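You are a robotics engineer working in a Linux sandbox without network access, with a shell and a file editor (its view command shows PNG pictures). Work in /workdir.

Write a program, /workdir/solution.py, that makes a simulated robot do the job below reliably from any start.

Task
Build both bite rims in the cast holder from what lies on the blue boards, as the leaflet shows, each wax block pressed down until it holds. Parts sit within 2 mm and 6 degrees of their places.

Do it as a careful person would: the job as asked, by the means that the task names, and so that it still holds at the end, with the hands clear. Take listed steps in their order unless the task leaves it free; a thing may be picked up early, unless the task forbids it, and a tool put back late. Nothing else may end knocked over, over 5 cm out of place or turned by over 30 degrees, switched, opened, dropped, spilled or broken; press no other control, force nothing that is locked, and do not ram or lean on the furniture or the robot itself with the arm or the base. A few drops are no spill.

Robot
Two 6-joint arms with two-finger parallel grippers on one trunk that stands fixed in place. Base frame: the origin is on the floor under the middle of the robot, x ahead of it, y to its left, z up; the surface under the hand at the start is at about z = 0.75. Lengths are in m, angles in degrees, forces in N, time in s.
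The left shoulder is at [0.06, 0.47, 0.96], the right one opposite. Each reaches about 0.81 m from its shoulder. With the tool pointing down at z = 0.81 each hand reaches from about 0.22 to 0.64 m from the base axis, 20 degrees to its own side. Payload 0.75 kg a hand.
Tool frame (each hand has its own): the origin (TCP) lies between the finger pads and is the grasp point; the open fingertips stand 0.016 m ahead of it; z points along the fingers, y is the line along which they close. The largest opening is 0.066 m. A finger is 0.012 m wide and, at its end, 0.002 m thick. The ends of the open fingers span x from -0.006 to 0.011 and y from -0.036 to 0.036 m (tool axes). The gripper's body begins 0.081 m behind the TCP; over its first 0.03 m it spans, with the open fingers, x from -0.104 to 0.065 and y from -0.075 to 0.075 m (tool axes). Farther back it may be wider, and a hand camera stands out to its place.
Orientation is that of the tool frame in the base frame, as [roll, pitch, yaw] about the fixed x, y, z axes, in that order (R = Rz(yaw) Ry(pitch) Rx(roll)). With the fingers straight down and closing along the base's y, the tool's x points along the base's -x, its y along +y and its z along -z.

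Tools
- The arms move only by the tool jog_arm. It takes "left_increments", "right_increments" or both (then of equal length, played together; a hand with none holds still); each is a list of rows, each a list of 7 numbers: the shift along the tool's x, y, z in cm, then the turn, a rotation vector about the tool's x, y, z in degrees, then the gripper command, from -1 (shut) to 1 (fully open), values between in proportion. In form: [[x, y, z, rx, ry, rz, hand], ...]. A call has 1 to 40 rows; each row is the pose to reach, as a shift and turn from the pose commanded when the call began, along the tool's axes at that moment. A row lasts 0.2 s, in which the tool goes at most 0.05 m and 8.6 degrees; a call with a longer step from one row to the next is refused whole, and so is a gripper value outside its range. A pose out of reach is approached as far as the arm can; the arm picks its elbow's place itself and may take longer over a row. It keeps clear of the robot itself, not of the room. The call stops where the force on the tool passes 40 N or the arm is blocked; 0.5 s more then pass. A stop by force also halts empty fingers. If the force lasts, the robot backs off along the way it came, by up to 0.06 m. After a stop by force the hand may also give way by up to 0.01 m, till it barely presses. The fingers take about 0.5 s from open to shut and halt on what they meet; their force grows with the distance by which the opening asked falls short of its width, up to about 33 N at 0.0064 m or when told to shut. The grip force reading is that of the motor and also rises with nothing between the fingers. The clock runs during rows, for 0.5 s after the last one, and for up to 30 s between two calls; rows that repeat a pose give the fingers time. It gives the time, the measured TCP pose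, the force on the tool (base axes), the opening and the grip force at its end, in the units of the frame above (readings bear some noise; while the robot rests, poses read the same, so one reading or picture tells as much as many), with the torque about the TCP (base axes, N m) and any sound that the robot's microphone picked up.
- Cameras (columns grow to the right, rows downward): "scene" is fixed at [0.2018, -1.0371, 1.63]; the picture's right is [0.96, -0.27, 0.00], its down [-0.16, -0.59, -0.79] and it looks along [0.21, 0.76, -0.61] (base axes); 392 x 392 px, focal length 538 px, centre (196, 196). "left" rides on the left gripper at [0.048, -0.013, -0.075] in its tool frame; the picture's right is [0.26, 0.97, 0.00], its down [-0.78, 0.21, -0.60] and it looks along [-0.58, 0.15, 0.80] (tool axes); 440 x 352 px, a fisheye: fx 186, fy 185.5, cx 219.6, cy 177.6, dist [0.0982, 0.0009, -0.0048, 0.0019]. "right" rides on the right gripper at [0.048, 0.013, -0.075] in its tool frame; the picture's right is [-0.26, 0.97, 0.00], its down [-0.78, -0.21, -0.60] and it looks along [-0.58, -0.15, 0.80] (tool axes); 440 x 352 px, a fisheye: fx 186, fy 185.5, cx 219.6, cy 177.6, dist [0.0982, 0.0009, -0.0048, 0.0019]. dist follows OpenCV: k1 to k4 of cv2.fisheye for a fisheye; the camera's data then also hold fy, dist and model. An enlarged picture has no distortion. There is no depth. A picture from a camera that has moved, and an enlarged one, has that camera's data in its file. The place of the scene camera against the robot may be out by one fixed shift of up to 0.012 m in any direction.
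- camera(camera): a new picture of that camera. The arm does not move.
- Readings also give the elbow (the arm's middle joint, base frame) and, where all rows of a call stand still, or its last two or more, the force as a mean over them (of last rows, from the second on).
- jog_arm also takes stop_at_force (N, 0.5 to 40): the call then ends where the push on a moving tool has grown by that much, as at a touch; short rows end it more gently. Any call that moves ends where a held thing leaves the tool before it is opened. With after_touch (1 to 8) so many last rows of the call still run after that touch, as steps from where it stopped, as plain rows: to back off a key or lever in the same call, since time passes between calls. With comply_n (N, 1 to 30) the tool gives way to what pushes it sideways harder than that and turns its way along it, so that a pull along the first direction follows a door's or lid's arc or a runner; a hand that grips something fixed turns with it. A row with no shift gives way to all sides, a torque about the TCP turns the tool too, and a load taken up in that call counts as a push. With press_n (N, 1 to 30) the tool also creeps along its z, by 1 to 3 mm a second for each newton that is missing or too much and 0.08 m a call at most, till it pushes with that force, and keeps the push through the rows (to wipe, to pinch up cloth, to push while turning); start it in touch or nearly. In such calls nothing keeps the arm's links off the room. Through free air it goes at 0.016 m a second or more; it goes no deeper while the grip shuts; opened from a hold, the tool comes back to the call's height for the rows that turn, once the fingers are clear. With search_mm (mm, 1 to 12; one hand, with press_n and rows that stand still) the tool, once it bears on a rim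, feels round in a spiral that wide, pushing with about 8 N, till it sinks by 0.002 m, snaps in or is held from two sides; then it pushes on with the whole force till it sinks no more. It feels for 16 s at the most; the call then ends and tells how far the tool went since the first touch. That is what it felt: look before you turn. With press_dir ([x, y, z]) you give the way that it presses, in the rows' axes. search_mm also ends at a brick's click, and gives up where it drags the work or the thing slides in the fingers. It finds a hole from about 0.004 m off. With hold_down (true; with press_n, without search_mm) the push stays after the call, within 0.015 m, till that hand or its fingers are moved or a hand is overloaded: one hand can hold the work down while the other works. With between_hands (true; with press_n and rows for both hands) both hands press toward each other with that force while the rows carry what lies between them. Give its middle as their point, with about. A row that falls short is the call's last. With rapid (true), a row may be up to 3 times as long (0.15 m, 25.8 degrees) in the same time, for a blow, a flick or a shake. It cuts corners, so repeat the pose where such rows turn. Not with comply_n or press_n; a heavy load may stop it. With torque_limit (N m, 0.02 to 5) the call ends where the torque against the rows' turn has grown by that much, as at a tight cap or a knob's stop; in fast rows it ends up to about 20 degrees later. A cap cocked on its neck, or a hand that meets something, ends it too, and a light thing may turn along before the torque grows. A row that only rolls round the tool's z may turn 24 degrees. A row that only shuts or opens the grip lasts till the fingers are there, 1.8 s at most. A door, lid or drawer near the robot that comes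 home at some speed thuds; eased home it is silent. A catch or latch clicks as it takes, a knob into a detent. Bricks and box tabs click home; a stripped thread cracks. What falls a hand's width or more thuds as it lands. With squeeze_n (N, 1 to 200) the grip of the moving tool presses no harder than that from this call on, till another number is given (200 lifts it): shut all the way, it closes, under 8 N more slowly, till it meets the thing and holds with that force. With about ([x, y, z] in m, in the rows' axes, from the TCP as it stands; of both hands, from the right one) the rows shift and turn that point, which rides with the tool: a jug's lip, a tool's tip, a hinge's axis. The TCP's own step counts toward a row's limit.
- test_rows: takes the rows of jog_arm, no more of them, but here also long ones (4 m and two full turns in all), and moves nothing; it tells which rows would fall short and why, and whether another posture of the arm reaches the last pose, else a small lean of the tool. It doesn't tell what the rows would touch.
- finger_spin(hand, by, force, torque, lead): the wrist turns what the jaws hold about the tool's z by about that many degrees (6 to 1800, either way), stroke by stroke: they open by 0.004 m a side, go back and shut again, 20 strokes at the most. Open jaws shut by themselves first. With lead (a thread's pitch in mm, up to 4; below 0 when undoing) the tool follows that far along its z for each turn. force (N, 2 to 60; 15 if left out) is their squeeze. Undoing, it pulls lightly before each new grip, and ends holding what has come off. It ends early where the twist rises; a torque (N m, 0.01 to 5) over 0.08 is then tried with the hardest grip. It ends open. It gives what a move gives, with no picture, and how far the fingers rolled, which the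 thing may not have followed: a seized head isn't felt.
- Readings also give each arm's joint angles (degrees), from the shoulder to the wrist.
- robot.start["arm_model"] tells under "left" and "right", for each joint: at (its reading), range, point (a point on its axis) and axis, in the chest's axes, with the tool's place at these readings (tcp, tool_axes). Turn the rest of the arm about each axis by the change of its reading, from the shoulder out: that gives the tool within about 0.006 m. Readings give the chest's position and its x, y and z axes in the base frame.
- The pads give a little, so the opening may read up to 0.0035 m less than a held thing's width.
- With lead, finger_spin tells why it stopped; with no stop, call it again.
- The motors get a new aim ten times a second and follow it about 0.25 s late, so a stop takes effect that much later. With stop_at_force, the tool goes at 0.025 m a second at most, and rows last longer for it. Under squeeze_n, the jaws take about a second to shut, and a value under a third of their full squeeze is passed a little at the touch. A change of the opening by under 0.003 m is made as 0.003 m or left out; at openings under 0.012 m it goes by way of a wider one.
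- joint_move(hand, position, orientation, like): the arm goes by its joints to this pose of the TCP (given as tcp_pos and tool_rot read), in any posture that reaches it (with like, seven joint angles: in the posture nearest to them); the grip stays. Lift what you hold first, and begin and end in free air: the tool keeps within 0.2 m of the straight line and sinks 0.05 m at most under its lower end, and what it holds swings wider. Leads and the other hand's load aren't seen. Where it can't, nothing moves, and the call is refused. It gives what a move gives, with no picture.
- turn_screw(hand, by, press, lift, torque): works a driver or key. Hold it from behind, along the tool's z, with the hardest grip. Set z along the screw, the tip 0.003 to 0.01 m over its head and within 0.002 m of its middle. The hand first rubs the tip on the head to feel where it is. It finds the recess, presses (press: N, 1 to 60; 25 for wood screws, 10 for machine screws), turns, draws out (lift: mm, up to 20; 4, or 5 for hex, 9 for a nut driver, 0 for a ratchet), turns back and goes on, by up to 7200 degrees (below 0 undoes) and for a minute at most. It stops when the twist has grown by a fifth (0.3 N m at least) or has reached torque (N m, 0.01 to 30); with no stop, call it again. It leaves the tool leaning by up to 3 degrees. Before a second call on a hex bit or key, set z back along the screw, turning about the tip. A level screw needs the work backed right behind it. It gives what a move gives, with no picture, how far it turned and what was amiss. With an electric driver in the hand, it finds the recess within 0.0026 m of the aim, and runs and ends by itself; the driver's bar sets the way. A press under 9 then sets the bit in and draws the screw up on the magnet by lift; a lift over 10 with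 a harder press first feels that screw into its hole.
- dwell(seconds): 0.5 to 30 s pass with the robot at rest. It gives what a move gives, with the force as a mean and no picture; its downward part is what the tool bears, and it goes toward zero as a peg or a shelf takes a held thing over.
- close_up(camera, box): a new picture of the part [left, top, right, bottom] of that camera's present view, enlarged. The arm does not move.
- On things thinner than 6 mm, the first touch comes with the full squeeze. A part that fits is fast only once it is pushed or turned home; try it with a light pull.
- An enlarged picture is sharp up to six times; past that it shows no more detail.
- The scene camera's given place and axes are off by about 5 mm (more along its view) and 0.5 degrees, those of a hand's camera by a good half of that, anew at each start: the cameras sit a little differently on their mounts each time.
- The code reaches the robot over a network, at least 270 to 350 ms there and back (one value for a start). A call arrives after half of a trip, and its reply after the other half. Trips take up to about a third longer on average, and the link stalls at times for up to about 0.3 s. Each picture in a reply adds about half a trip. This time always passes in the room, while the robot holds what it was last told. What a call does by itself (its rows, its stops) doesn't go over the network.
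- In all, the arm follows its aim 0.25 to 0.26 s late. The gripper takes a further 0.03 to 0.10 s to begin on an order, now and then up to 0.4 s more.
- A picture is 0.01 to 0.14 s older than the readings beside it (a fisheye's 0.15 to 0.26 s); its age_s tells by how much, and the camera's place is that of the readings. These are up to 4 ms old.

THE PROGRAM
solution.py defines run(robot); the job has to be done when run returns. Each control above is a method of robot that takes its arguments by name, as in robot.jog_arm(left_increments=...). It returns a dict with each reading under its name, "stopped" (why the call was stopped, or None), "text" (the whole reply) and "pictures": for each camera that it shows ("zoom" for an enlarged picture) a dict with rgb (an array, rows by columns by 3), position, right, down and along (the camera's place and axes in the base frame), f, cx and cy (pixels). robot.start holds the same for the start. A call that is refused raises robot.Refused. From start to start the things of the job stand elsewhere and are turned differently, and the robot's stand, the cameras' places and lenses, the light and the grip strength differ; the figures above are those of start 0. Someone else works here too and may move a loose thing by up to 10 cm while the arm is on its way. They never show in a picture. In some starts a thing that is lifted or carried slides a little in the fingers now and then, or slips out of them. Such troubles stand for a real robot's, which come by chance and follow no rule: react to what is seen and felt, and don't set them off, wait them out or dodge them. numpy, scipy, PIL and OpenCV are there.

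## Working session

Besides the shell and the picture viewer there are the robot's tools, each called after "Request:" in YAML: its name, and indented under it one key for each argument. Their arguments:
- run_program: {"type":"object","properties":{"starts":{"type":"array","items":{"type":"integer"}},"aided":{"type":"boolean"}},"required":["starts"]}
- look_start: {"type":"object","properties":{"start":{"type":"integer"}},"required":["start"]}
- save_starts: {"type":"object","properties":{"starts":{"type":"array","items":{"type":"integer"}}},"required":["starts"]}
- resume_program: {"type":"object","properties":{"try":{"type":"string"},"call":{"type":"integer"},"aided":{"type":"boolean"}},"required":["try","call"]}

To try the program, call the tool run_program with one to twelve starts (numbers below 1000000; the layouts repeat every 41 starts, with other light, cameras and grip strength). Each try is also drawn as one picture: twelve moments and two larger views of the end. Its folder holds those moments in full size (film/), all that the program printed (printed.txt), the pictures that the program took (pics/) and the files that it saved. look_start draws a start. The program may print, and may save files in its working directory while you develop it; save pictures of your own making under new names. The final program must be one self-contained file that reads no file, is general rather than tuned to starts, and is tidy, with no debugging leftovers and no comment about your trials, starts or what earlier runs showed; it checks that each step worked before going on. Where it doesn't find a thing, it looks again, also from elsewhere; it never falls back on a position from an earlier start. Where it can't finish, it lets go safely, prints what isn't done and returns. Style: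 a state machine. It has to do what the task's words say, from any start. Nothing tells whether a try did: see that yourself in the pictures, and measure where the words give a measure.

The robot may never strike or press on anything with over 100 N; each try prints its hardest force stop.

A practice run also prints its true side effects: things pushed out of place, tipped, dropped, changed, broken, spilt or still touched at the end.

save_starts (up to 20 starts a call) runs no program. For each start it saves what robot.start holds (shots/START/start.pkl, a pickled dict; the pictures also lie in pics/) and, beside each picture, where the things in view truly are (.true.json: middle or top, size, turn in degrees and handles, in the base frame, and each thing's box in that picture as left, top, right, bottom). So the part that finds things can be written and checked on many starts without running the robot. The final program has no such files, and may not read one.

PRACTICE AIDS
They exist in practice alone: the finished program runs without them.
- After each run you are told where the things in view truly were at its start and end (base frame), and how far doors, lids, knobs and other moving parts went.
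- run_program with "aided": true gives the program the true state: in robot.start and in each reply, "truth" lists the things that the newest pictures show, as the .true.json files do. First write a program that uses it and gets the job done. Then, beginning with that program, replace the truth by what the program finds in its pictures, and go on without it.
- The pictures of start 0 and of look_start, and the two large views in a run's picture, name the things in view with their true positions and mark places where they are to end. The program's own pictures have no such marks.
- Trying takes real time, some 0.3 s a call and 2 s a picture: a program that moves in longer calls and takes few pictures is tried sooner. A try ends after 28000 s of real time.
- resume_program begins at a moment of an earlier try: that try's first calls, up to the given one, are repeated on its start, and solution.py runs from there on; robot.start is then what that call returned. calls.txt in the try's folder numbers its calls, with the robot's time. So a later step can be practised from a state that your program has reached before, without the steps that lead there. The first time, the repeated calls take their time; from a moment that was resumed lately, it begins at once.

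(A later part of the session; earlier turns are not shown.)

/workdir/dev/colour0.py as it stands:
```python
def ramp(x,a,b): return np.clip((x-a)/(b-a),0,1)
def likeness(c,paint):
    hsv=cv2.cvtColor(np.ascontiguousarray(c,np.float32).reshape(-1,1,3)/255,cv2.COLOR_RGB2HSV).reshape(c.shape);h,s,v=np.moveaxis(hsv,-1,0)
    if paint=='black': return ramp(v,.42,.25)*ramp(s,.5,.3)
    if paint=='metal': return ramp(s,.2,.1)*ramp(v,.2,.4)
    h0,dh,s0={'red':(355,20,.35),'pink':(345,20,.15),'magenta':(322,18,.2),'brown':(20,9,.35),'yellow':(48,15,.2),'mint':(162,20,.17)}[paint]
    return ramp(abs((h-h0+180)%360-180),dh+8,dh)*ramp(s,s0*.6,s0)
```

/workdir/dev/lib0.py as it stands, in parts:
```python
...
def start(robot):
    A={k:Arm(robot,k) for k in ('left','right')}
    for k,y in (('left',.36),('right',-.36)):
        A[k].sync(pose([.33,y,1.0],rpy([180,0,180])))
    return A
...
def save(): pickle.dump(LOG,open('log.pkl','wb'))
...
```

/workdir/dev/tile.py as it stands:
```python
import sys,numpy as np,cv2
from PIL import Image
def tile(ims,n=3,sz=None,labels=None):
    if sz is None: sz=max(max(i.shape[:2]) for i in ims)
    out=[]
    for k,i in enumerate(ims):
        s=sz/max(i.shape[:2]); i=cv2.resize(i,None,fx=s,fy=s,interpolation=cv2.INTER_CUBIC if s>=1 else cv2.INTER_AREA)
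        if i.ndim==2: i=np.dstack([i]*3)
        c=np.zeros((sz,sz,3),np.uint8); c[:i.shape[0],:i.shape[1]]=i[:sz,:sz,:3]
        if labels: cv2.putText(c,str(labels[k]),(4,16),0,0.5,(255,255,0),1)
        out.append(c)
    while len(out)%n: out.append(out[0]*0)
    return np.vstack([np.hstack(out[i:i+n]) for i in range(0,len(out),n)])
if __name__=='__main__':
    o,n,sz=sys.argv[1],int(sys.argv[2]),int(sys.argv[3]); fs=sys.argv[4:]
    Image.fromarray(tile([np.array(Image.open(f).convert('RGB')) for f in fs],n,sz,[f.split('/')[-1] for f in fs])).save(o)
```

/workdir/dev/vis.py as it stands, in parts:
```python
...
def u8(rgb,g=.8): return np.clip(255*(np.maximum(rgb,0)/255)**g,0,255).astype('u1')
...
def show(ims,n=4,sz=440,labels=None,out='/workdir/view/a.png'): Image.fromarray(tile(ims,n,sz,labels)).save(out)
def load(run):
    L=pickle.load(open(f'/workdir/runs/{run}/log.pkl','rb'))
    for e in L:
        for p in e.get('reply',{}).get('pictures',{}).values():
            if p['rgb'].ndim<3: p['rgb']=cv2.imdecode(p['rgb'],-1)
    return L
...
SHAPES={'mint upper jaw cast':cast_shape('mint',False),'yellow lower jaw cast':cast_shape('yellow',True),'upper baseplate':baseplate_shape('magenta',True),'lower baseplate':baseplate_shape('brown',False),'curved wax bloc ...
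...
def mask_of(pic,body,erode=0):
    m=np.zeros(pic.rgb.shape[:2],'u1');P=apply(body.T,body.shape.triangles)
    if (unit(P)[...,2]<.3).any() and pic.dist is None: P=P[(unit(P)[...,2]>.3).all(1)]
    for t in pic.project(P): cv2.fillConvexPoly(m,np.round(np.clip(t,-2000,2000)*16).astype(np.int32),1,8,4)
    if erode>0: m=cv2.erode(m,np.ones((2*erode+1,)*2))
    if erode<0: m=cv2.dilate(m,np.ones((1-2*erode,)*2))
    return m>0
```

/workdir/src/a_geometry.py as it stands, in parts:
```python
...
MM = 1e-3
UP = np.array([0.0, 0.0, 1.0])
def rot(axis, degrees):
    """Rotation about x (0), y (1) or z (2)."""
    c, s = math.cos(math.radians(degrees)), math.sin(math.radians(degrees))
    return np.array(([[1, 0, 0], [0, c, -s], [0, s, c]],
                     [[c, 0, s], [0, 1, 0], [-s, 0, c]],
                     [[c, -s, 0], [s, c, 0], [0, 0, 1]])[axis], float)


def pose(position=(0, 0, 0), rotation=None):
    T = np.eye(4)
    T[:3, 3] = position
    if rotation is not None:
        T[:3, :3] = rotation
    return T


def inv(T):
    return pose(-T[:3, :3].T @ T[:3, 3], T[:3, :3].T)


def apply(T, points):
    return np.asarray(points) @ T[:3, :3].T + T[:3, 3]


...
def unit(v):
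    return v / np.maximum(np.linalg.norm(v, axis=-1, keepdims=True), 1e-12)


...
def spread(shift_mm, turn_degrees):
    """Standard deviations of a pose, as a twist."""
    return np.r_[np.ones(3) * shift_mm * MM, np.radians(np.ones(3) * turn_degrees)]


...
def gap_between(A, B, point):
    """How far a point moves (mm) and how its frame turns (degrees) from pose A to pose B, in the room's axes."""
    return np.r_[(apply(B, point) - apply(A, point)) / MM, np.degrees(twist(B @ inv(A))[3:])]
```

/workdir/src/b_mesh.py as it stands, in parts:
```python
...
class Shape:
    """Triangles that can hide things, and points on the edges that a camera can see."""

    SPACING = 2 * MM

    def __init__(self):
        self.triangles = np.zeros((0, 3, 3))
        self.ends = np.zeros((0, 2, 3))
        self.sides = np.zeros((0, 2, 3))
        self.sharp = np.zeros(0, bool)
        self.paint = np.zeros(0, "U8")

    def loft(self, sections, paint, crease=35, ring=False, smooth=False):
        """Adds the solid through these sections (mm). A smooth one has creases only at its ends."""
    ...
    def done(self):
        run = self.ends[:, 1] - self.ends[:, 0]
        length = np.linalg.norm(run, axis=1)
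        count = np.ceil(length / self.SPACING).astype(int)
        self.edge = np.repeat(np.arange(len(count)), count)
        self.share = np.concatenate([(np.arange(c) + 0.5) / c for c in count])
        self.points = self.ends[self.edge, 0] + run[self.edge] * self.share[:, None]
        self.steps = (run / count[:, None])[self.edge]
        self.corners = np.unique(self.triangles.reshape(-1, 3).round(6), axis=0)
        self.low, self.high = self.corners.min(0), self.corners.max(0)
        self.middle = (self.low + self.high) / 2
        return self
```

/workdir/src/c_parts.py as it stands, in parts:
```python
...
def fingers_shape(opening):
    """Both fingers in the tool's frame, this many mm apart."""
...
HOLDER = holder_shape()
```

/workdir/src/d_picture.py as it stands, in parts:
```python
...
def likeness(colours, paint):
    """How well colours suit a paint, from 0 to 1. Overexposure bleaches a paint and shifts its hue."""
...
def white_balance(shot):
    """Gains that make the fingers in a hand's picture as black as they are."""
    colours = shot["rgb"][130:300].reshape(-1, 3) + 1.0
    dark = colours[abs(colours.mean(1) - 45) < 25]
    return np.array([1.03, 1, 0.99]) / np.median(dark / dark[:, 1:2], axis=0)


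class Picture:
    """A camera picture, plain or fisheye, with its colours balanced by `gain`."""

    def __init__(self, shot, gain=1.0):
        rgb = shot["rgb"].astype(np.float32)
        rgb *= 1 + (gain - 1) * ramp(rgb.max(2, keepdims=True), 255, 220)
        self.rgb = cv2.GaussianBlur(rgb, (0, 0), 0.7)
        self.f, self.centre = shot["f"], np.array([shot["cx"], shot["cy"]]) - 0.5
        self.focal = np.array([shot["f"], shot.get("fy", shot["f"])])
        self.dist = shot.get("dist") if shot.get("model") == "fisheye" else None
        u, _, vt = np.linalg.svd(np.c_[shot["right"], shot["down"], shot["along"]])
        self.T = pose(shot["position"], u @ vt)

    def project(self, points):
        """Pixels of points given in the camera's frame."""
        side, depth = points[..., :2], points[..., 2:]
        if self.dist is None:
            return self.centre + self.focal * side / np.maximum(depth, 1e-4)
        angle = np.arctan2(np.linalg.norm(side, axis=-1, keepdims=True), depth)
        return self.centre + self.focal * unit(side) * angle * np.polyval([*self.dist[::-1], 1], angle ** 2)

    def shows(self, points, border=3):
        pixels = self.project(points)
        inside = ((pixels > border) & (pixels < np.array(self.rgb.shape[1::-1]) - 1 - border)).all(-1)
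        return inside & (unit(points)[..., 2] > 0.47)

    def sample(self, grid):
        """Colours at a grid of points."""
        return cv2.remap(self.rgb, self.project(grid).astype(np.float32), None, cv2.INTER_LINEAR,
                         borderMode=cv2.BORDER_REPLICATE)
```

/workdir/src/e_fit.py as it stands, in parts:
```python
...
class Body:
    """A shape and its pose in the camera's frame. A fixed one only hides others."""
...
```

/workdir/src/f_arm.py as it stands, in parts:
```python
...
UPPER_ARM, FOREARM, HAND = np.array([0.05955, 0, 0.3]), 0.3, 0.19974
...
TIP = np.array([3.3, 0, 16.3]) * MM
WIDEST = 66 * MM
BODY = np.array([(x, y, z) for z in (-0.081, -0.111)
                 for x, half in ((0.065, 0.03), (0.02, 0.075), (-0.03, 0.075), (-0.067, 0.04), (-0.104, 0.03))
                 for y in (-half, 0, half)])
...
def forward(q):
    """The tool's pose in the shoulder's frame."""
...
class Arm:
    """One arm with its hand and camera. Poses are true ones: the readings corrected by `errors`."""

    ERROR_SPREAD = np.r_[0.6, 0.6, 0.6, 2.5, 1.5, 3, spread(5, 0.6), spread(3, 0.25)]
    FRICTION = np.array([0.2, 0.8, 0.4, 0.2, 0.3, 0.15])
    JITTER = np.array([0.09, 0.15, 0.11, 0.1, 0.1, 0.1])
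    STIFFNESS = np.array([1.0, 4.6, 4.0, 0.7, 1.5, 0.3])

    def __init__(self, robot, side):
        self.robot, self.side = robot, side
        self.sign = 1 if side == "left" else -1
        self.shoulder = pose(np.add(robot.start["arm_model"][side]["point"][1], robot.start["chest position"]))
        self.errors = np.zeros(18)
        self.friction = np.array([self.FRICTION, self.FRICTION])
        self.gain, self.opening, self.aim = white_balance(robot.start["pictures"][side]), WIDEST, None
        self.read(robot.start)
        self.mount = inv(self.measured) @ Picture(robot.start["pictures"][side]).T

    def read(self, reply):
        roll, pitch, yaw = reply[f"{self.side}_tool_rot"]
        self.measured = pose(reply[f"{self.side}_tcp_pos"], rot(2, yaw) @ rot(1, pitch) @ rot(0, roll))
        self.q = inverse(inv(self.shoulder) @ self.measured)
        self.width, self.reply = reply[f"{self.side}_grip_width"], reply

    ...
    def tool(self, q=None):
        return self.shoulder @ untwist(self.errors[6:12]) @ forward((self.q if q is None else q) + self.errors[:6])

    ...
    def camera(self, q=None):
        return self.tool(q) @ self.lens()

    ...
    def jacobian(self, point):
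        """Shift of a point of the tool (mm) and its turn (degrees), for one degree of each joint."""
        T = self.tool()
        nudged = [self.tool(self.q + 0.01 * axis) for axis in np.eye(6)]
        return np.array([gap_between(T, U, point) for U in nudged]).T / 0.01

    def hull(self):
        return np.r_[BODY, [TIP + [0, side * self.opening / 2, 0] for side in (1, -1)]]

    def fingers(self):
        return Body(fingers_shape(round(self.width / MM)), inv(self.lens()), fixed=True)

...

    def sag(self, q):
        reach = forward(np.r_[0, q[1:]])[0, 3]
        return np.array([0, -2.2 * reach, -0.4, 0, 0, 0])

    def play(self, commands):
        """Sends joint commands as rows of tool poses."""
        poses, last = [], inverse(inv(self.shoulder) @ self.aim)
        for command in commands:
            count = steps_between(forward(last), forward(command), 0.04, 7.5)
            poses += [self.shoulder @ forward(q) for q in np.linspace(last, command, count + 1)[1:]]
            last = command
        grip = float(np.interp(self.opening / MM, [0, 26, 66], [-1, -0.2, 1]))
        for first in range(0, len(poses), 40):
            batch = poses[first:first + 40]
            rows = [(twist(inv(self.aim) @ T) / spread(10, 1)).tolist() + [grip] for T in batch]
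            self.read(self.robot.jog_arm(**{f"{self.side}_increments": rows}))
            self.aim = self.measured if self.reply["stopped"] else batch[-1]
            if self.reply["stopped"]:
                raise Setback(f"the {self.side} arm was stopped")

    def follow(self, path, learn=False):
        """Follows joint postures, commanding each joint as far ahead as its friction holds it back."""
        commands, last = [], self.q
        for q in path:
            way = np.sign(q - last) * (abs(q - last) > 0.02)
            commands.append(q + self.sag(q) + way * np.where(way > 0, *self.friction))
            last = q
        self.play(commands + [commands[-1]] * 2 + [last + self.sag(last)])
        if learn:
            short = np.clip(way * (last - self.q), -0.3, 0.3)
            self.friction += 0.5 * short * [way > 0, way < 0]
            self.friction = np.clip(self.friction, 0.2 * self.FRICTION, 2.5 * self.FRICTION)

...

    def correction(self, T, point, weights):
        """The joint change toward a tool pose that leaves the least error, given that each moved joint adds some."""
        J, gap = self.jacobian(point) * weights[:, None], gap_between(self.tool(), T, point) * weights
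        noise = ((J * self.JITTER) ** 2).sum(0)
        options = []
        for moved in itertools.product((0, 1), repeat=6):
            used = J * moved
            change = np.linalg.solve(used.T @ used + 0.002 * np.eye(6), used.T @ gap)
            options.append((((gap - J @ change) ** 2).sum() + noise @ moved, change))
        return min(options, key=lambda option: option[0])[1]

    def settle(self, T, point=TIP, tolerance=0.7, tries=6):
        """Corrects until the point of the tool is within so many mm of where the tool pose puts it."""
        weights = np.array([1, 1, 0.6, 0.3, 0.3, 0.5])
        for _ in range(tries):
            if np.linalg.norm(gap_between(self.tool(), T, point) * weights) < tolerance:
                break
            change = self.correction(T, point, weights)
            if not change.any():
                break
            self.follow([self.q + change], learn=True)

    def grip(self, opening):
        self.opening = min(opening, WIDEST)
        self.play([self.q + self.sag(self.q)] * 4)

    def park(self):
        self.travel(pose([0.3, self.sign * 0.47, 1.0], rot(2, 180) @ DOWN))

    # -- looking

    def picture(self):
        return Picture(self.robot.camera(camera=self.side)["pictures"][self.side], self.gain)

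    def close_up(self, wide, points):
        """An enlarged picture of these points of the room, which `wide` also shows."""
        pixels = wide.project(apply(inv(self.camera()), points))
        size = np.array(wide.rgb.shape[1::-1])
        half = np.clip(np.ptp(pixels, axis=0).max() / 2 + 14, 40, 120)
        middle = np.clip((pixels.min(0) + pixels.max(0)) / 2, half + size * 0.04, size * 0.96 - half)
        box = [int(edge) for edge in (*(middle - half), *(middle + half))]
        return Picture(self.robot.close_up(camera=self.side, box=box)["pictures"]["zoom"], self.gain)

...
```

```bash
cd /workdir; python - <<'E'
p='/workdir/src/b_mesh.py';s=open(p).read()
s=s.replace('''        self.middle = (self.low + self.high) / 2
        return self



''','''        self.middle = (self.low + self.high) / 2
        return self

    @functools.cached_property
    def relief(self):
        """The shape's height over a millimetre grid: as it is, and widened by each of the margins."""
        origin = self.low[:2] - 8 * MM
        columns, rows = np.round((self.high - self.low)[:2] / MM).astype(int) + 17
        cells = origin + np.dstack(np.meshgrid(np.arange(columns), np.arange(rows))) * MM
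        heights = np.full((rows, columns), -1, np.float32)
        for a, b, c in self.triangles:
            if np.cross(b - a, c - a)[2] > 1e-9:
                u, v = np.moveaxis((cells - a[:2]) @ np.linalg.inv([(b - a)[:2], (c - a)[:2]]), -1, 0)
                z = np.where((u >= 0) & (v >= 0) & (u + v <= 1), a[2] + u * (b - a)[2] + v * (c - a)[2], -1)
                heights = np.maximum(heights, z, dtype=np.float32)
        discs = [cv2.getStructuringElement(cv2.MORPH_ELLIPSE, (2 * margin + 1,) * 2) for margin in self.MARGINS]
        return origin, np.dstack([cv2.dilate(heights, disc) for disc in discs])

    def touches(self, points):
        """For each set of points in the shape's frame, and each margin: whether any point comes that near."""
        origin, heights = self.relief
        cell = np.clip(np.round((points[..., :2] - origin) / MM).astype(int), 0, np.array(heights.shape[1::-1]) - 1)
        return (points[..., 2:] < heights[cell[..., 1], cell[..., 0]] + 0.5 * MM * self.MARGINS).any(-2)

''')
s=s.replace('''    SPACING = 2 * MM
''','''    SPACING = 2 * MM
    MARGINS = np.array([0, 2, 5])
''')
open(p,'w').write(s)

p='/workdir/src/f_arm.py';s=open(p).read()
a=s.index('    ERROR_SPREAD');b=s.index('    def __init__(self, robot, side)')
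s=s[:a]+'''    ERROR_SPREAD = np.r_[0.5, 0.5, 0.5, 2.5, 1.2, 3, spread([6, 6, 4], 0.5), spread(3.5, 0.25)]
    FRICTION = np.array([0.12, 0.95, 0.32, 0.16, 0.18, 0.1])
    STIFFNESS = np.array([6.0, 4.6, 4.0, 1.2, 1.6, 0.5])
    SCATTER = np.array([0.55, 0.55, 0.55, 0.12, 0.12, 0.12])

'''+s[b:]
a=s.index('    def hull(self)');b=s.index('    def fingers(self)')
s=s[:a]+'''    def hull(self):
        return np.r_[BODY, [TIP + [0, side * self.width / 2, 0] for side in (1, -1)]]

'''+s[b:]
a=s.index('    def sag(self, q)');b=s.index('    def play(self')
s=s[:a]+'''    @staticmethod
    def sag(q):
        """How far the commands must lie from a posture to bear the arm's weight there."""
        T, lowered = forward(np.r_[0, q[1:]]), forward(np.r_[0, q[1:]] + [0, 0, 0, 0, 90, 0])
        roll = math.sin(math.radians(q[1] + q[2])) * math.sin(math.radians(q[3])) * math.sin(math.radians(q[4]))
        return np.array([0, -2.2 * T[0, 3], -0.48, 0.55 * roll, 0.4 * lowered[2, 2], 0])

'''+s[b:]
s=s.replace('''            way = np.sign(q - last) * (abs(q - last) > 0.02)
''','''            way = np.sign(q - last) * (abs(q - self.q) > 0.05)
''')
s=s.replace('self.friction += 0.5 * short','self.friction += 0.2 * short')
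a=s.index('    def correction(self');b=s.index('    def park(self)')
s=s[:a]+'''    def correction(self, T, point, weights):
        """The joint change toward a tool pose that leaves the least error, given that each moved joint adds some."""
        J, gap = self.jacobian(point), gap_between(self.tool(), T, point) * weights
        scatter = np.c_[np.linalg.solve(J, np.diag(self.SCATTER)), np.diag(0.04 + 0.1 * self.FRICTION)]
        options = []
        for moved in itertools.product((0, 1), repeat=6):
            used = J * weights[:, None] * moved
            change = np.linalg.solve(used.T @ used + 0.002 * np.eye(6), used.T @ gap)
            options.append((((gap - used @ change) ** 2).sum() + 0.6 * ((used @ scatter) ** 2).sum(), change))
        return min(options[1:], key=lambda option: option[0])[1]

    def settle(self, T, point=TIP, tolerance=0.7, tries=10):
        """Corrects until a point of the tool is within so many mm of where the tool pose puts it, if it can."""
        weights = np.array([1, 1, 0.5, 0.3, 0.3, 0.45])
        for attempt in range(tries + 1):
            error = np.linalg.norm(gap_between(self.tool(), T, point) * weights)
            if error < tolerance * (1 + attempt / tries) or attempt == tries:
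                return error
            self.follow([self.q + self.correction(T, point, weights)], learn=True)

    def press(self, newtons, point, hold=3):
        """Pushes a point of the tool straight down on what it touches, by aiming each joint past its place."""
        give = -newtons * MM * np.degrees(self.jacobian(point)[2]) / self.STIFFNESS
        rest = self.q + self.sag(self.q) + self.FRICTION * np.clip(give / 0.2, -1, 1)
        shares = np.r_[np.linspace(0, 1, math.ceil(newtons / 4) + 1)[1:], [1] * hold]
        self.play([rest + share * give for share in shares])

    def grip(self, opening):
        self.opening = min(opening, WIDEST)
        self.play([self.q + self.sag(self.q)] * 4)

'''+s[b:]
s=s.replace('''    def picture(self):
        return Picture(self.robot.camera(camera=self.side)["pictures"][self.side], self.gain)
''','''    def picture(self):
        return Picture(self.robot.camera(camera=self.side)["pictures"][self.side], self.gain, self.camera())
''')
s=s.replace('''["pictures"]["zoom"], self.gain)''','''["pictures"]["zoom"], self.gain, wide.T)''').replace('apply(inv(self.camera()), points)','apply(inv(wide.T), points)')
s=s.replace('''        self.mount = inv(self.measured) @ Picture(robot.start["pictures"][side]).T
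''','''        shot = robot.start["pictures"][side]
        u, _, vt = np.linalg.svd(np.c_[shot["right"], shot["down"], shot["along"]])
        self.mount = inv(self.measured) @ pose(shot["position"], u @ vt)
''')
open(p,'w').write(s)

p='/workdir/src/d_picture.py';s=open(p).read()
s=s.replace('''with its colours balanced by `gain`."""

    def __init__(self, shot, gain=1.0):''','''with its colours balanced by `gain`, taken from the pose `T`."""

    def __init__(self, shot, gain=1.0, T=None):''').replace('''        u, _, vt = np.linalg.svd(np.c_[shot["right"], shot["down"], shot["along"]])
        self.T = pose(shot["position"], u @ vt)
''','''        self.T = T
''')
open(p,'w').write(s)
E
cd dev; python - <<'E'
from vis import *
def lever(q):
    R1=rot(2,q[0]);R2=R1@rot(1,q[1]);R3=R2@rot(1,q[2]);R4=R3@rot(2,q[3]);R5=R4@rot(1,q[4]);R6=R5@rot(2,q[5])
    ax=np.array([UP,R1[:,1],R1[:,1],R3[:,2],R4[:,1],R5[:,2]]);V=np.array([unit(R2@UPPER_ARM),R3[:,2],R6[:,2],R6[:,0]])
    return ax@np.cross(V,UP).T
for q in np.array([[10,40,60,-25,65,30],[10,40,60,35,35,30],[10,10,100,0,100,30.]]): print(Arm.sag(q),lever(q)[3:5,2]*[.55,.4])
t=time.time();print(HOLDER.relief[1].shape,time.time()-t)
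show([u8(np.dstack([np.maximum(s.relief[1][...,0],0)*7000]*3)) for s in [HOLDER,*SHAPES.values()]],4,300)
E
```

```text
[ 0.   -1.29 -0.48 -0.21 -0.09  0.  ] [-0.21 -0.09]
[ 0.   -1.49 -0.48  0.18 -0.22  0.  ] [ 0.18 -0.22]
[ 0.   -0.64 -0.48  0.    0.2   0.  ] [-0.   0.2]Traceback (most recent call last):
  File "<stdin>", line 7, in <module>
AttributeError: 'Shape' object has no attribute 'relief'
```

View /workdir/view/a.png

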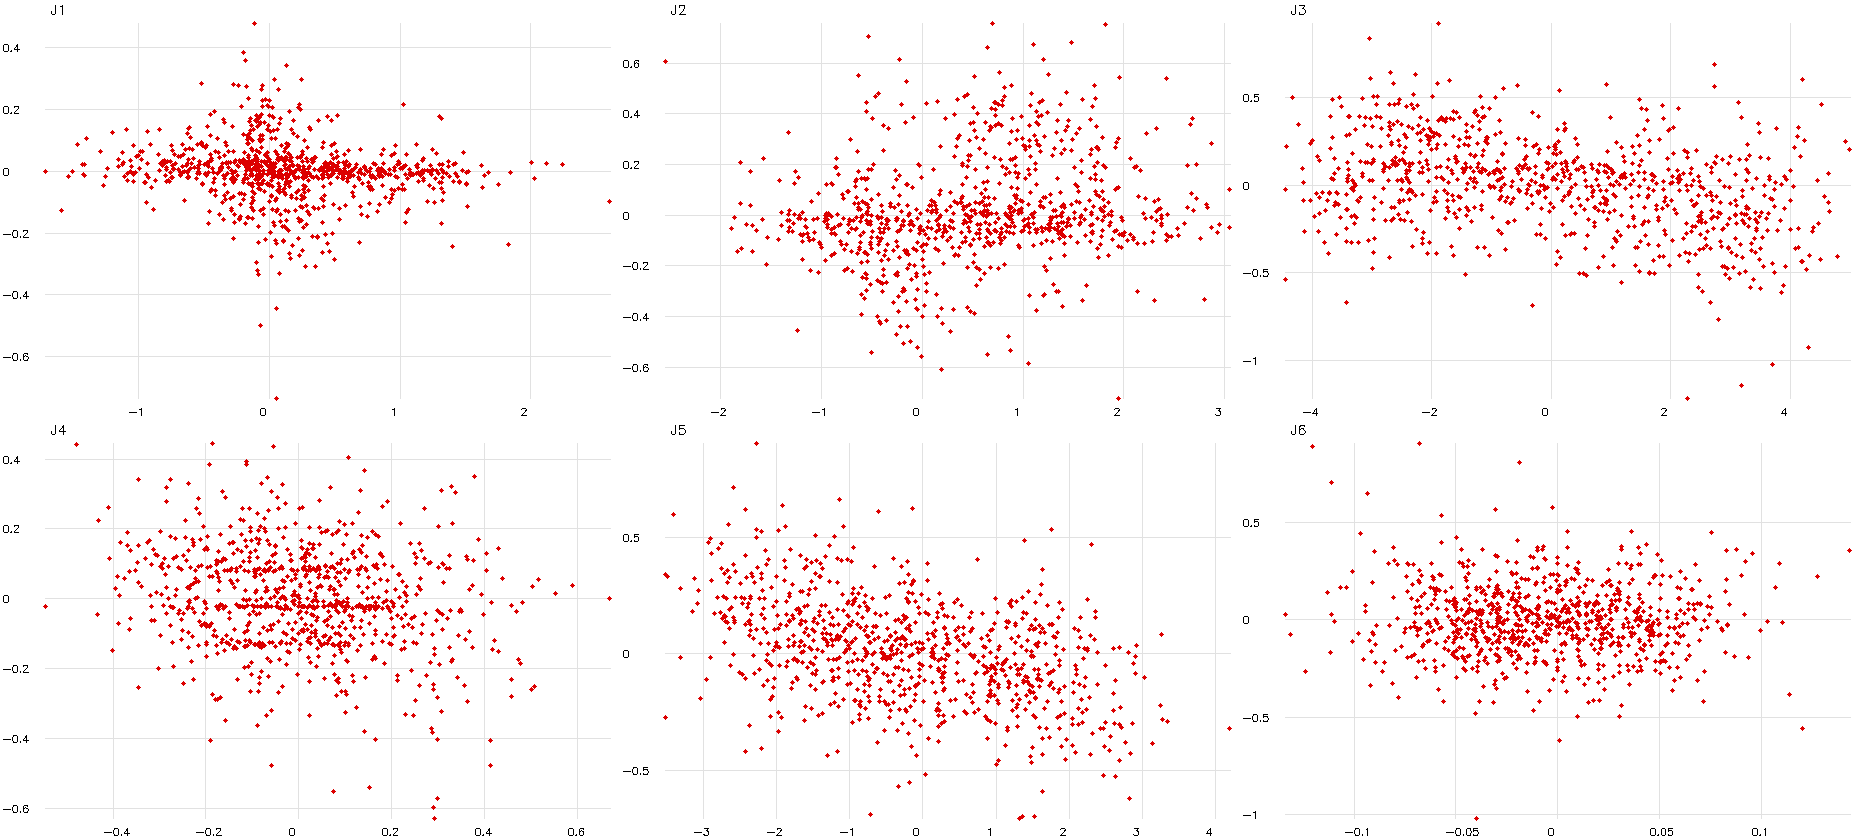

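```bash
cd /workdir; python - <<'E'
p='/workdir/src/b_mesh.py';s=open(p).read().rstrip('\n')+'\n'
s+='''
    @functools.cached_property
    def relief(self):
        """The shape's height over a millimetre grid: as it is, and widened by each of the margins."""
        origin = self.low[:2] - 8 * MM
        columns, rows = np.round((self.high - self.low)[:2] / MM).astype(int) + 17
        cells = origin + np.dstack(np.meshgrid(np.arange(columns), np.arange(rows))) * MM
        heights = np.full((rows, columns), -1, np.float32)
        for a, b, c in self.triangles:
            if np.cross(b - a, c - a)[2] > 1e-9:
                u, v = np.moveaxis((cells - a[:2]) @ np.linalg.inv([(b - a)[:2], (c - a)[:2]]), -1, 0)
                z = np.where((u >= 0) & (v >= 0) & (u + v <= 1), a[2] + u * (b - a)[2] + v * (c - a)[2], -1)
                heights = np.maximum(heights, z.astype(np.float32))
        discs = [cv2.getStructuringElement(cv2.MORPH_ELLIPSE, (2 * margin + 1,) * 2) for margin in self.MARGINS]
        return origin, np.dstack([cv2.dilate(heights, disc) for disc in discs])

    def touches(self, points):
        """For each set of points in the shape's frame, and each margin: whether any point comes that near."""
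        origin, heights = self.relief
        cell = np.clip(np.round((points[..., :2] - origin) / MM).astype(int), 0, np.array(heights.shape[1::-1]) - 1)
        return (points[..., 2:] < heights[cell[..., 1], cell[..., 0]] + 0.5 * MM * self.MARGINS).any(-2)

'''
open(p,'w').write(s)
E
cd dev; python - <<'E'
from vis import *
t=time.time();print(HOLDER.relief[1].shape,time.time()-t)
show([u8(np.dstack([np.maximum(s.relief[1][...,0],0)*7000]*3)) for s in [HOLDER,*SHAPES.values()]],8,200)
E
```

```text
(102, 192, 3) 0.036150217056274414
```

View /workdir/view/a.png

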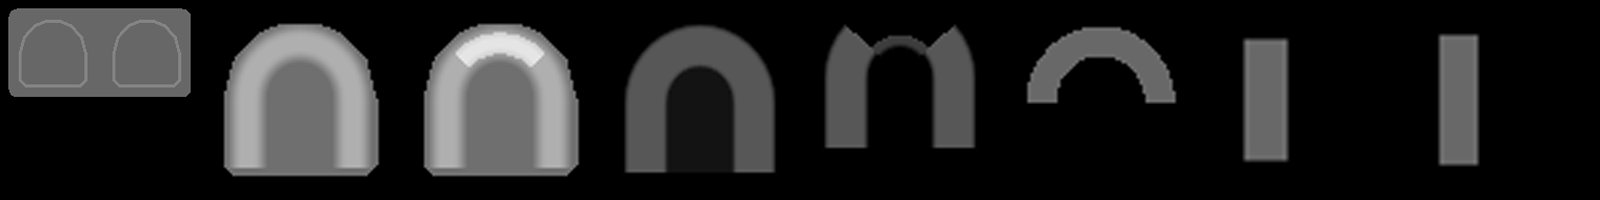

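```bash
cd /workdir/dev; cat > t.py <<'E'
from vis import *
D=pickle.load(open('lab.pkl','rb'));ims=[]
X,Y=np.meshgrid(np.arange(.85,.1,-.002),np.arange(.65,-.65,-.002),indexing='ij')
for s in (0,7,14,4):
    st=pickle.load(open(f'/workdir/shots/{s}/start.pkl','rb'));acc=np.zeros(X.shape+(3,));W=np.zeros(X.shape);ev=np.zeros((3,)+X.shape)
    for o in D:
        if o['s']!=s or o['tag']!='survey': continue
        p=Picture(o['shot'],white_balance(st['pictures'][o['side']]),o['C']);fm=mask_of(p,Body(fingers_shape(66),o['F']),-3)
        for k,(z,paints) in enumerate(((.751,['bench']),(.759,['blue']),(.81,['bench','blue']))):
            P=apply(inv(p.T),np.dstack([X,Y,X*0+z]));ok=p.shows(P);px=p.project(P).round().astype(int);ok[ok]=~fm[px[ok][:,1],px[ok][:,0]];ok&=px[...,1]<270
            c=p.sample(P);l=np.max([likeness(c,q) for q in paints],0);ev[k]+=ok*(l>.6)*(np.linalg.norm(P,axis=2)<.45)
            if k==0: w=ok*np.linalg.norm(P,axis=2)**-12;acc+=c*w[...,None];W+=w
    ims+=[u8(acc/np.maximum(W,1e-9)[...,None]),np.dstack([np.minimum(ev[1]*60,255),np.minimum(ev[0]*60,255),np.minimum(ev[1]*60,255)]).astype('u1'),np.dstack([np.minimum(ev[2]*60,255)]*3).astype('u1')]
Image.fromarray(np.vstack([np.hstack(ims[i:i+3]) for i in range(0,len(ims),3)])).save('/workdir/view/a.png')
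E
python t.py
```

```text
(no output)
```

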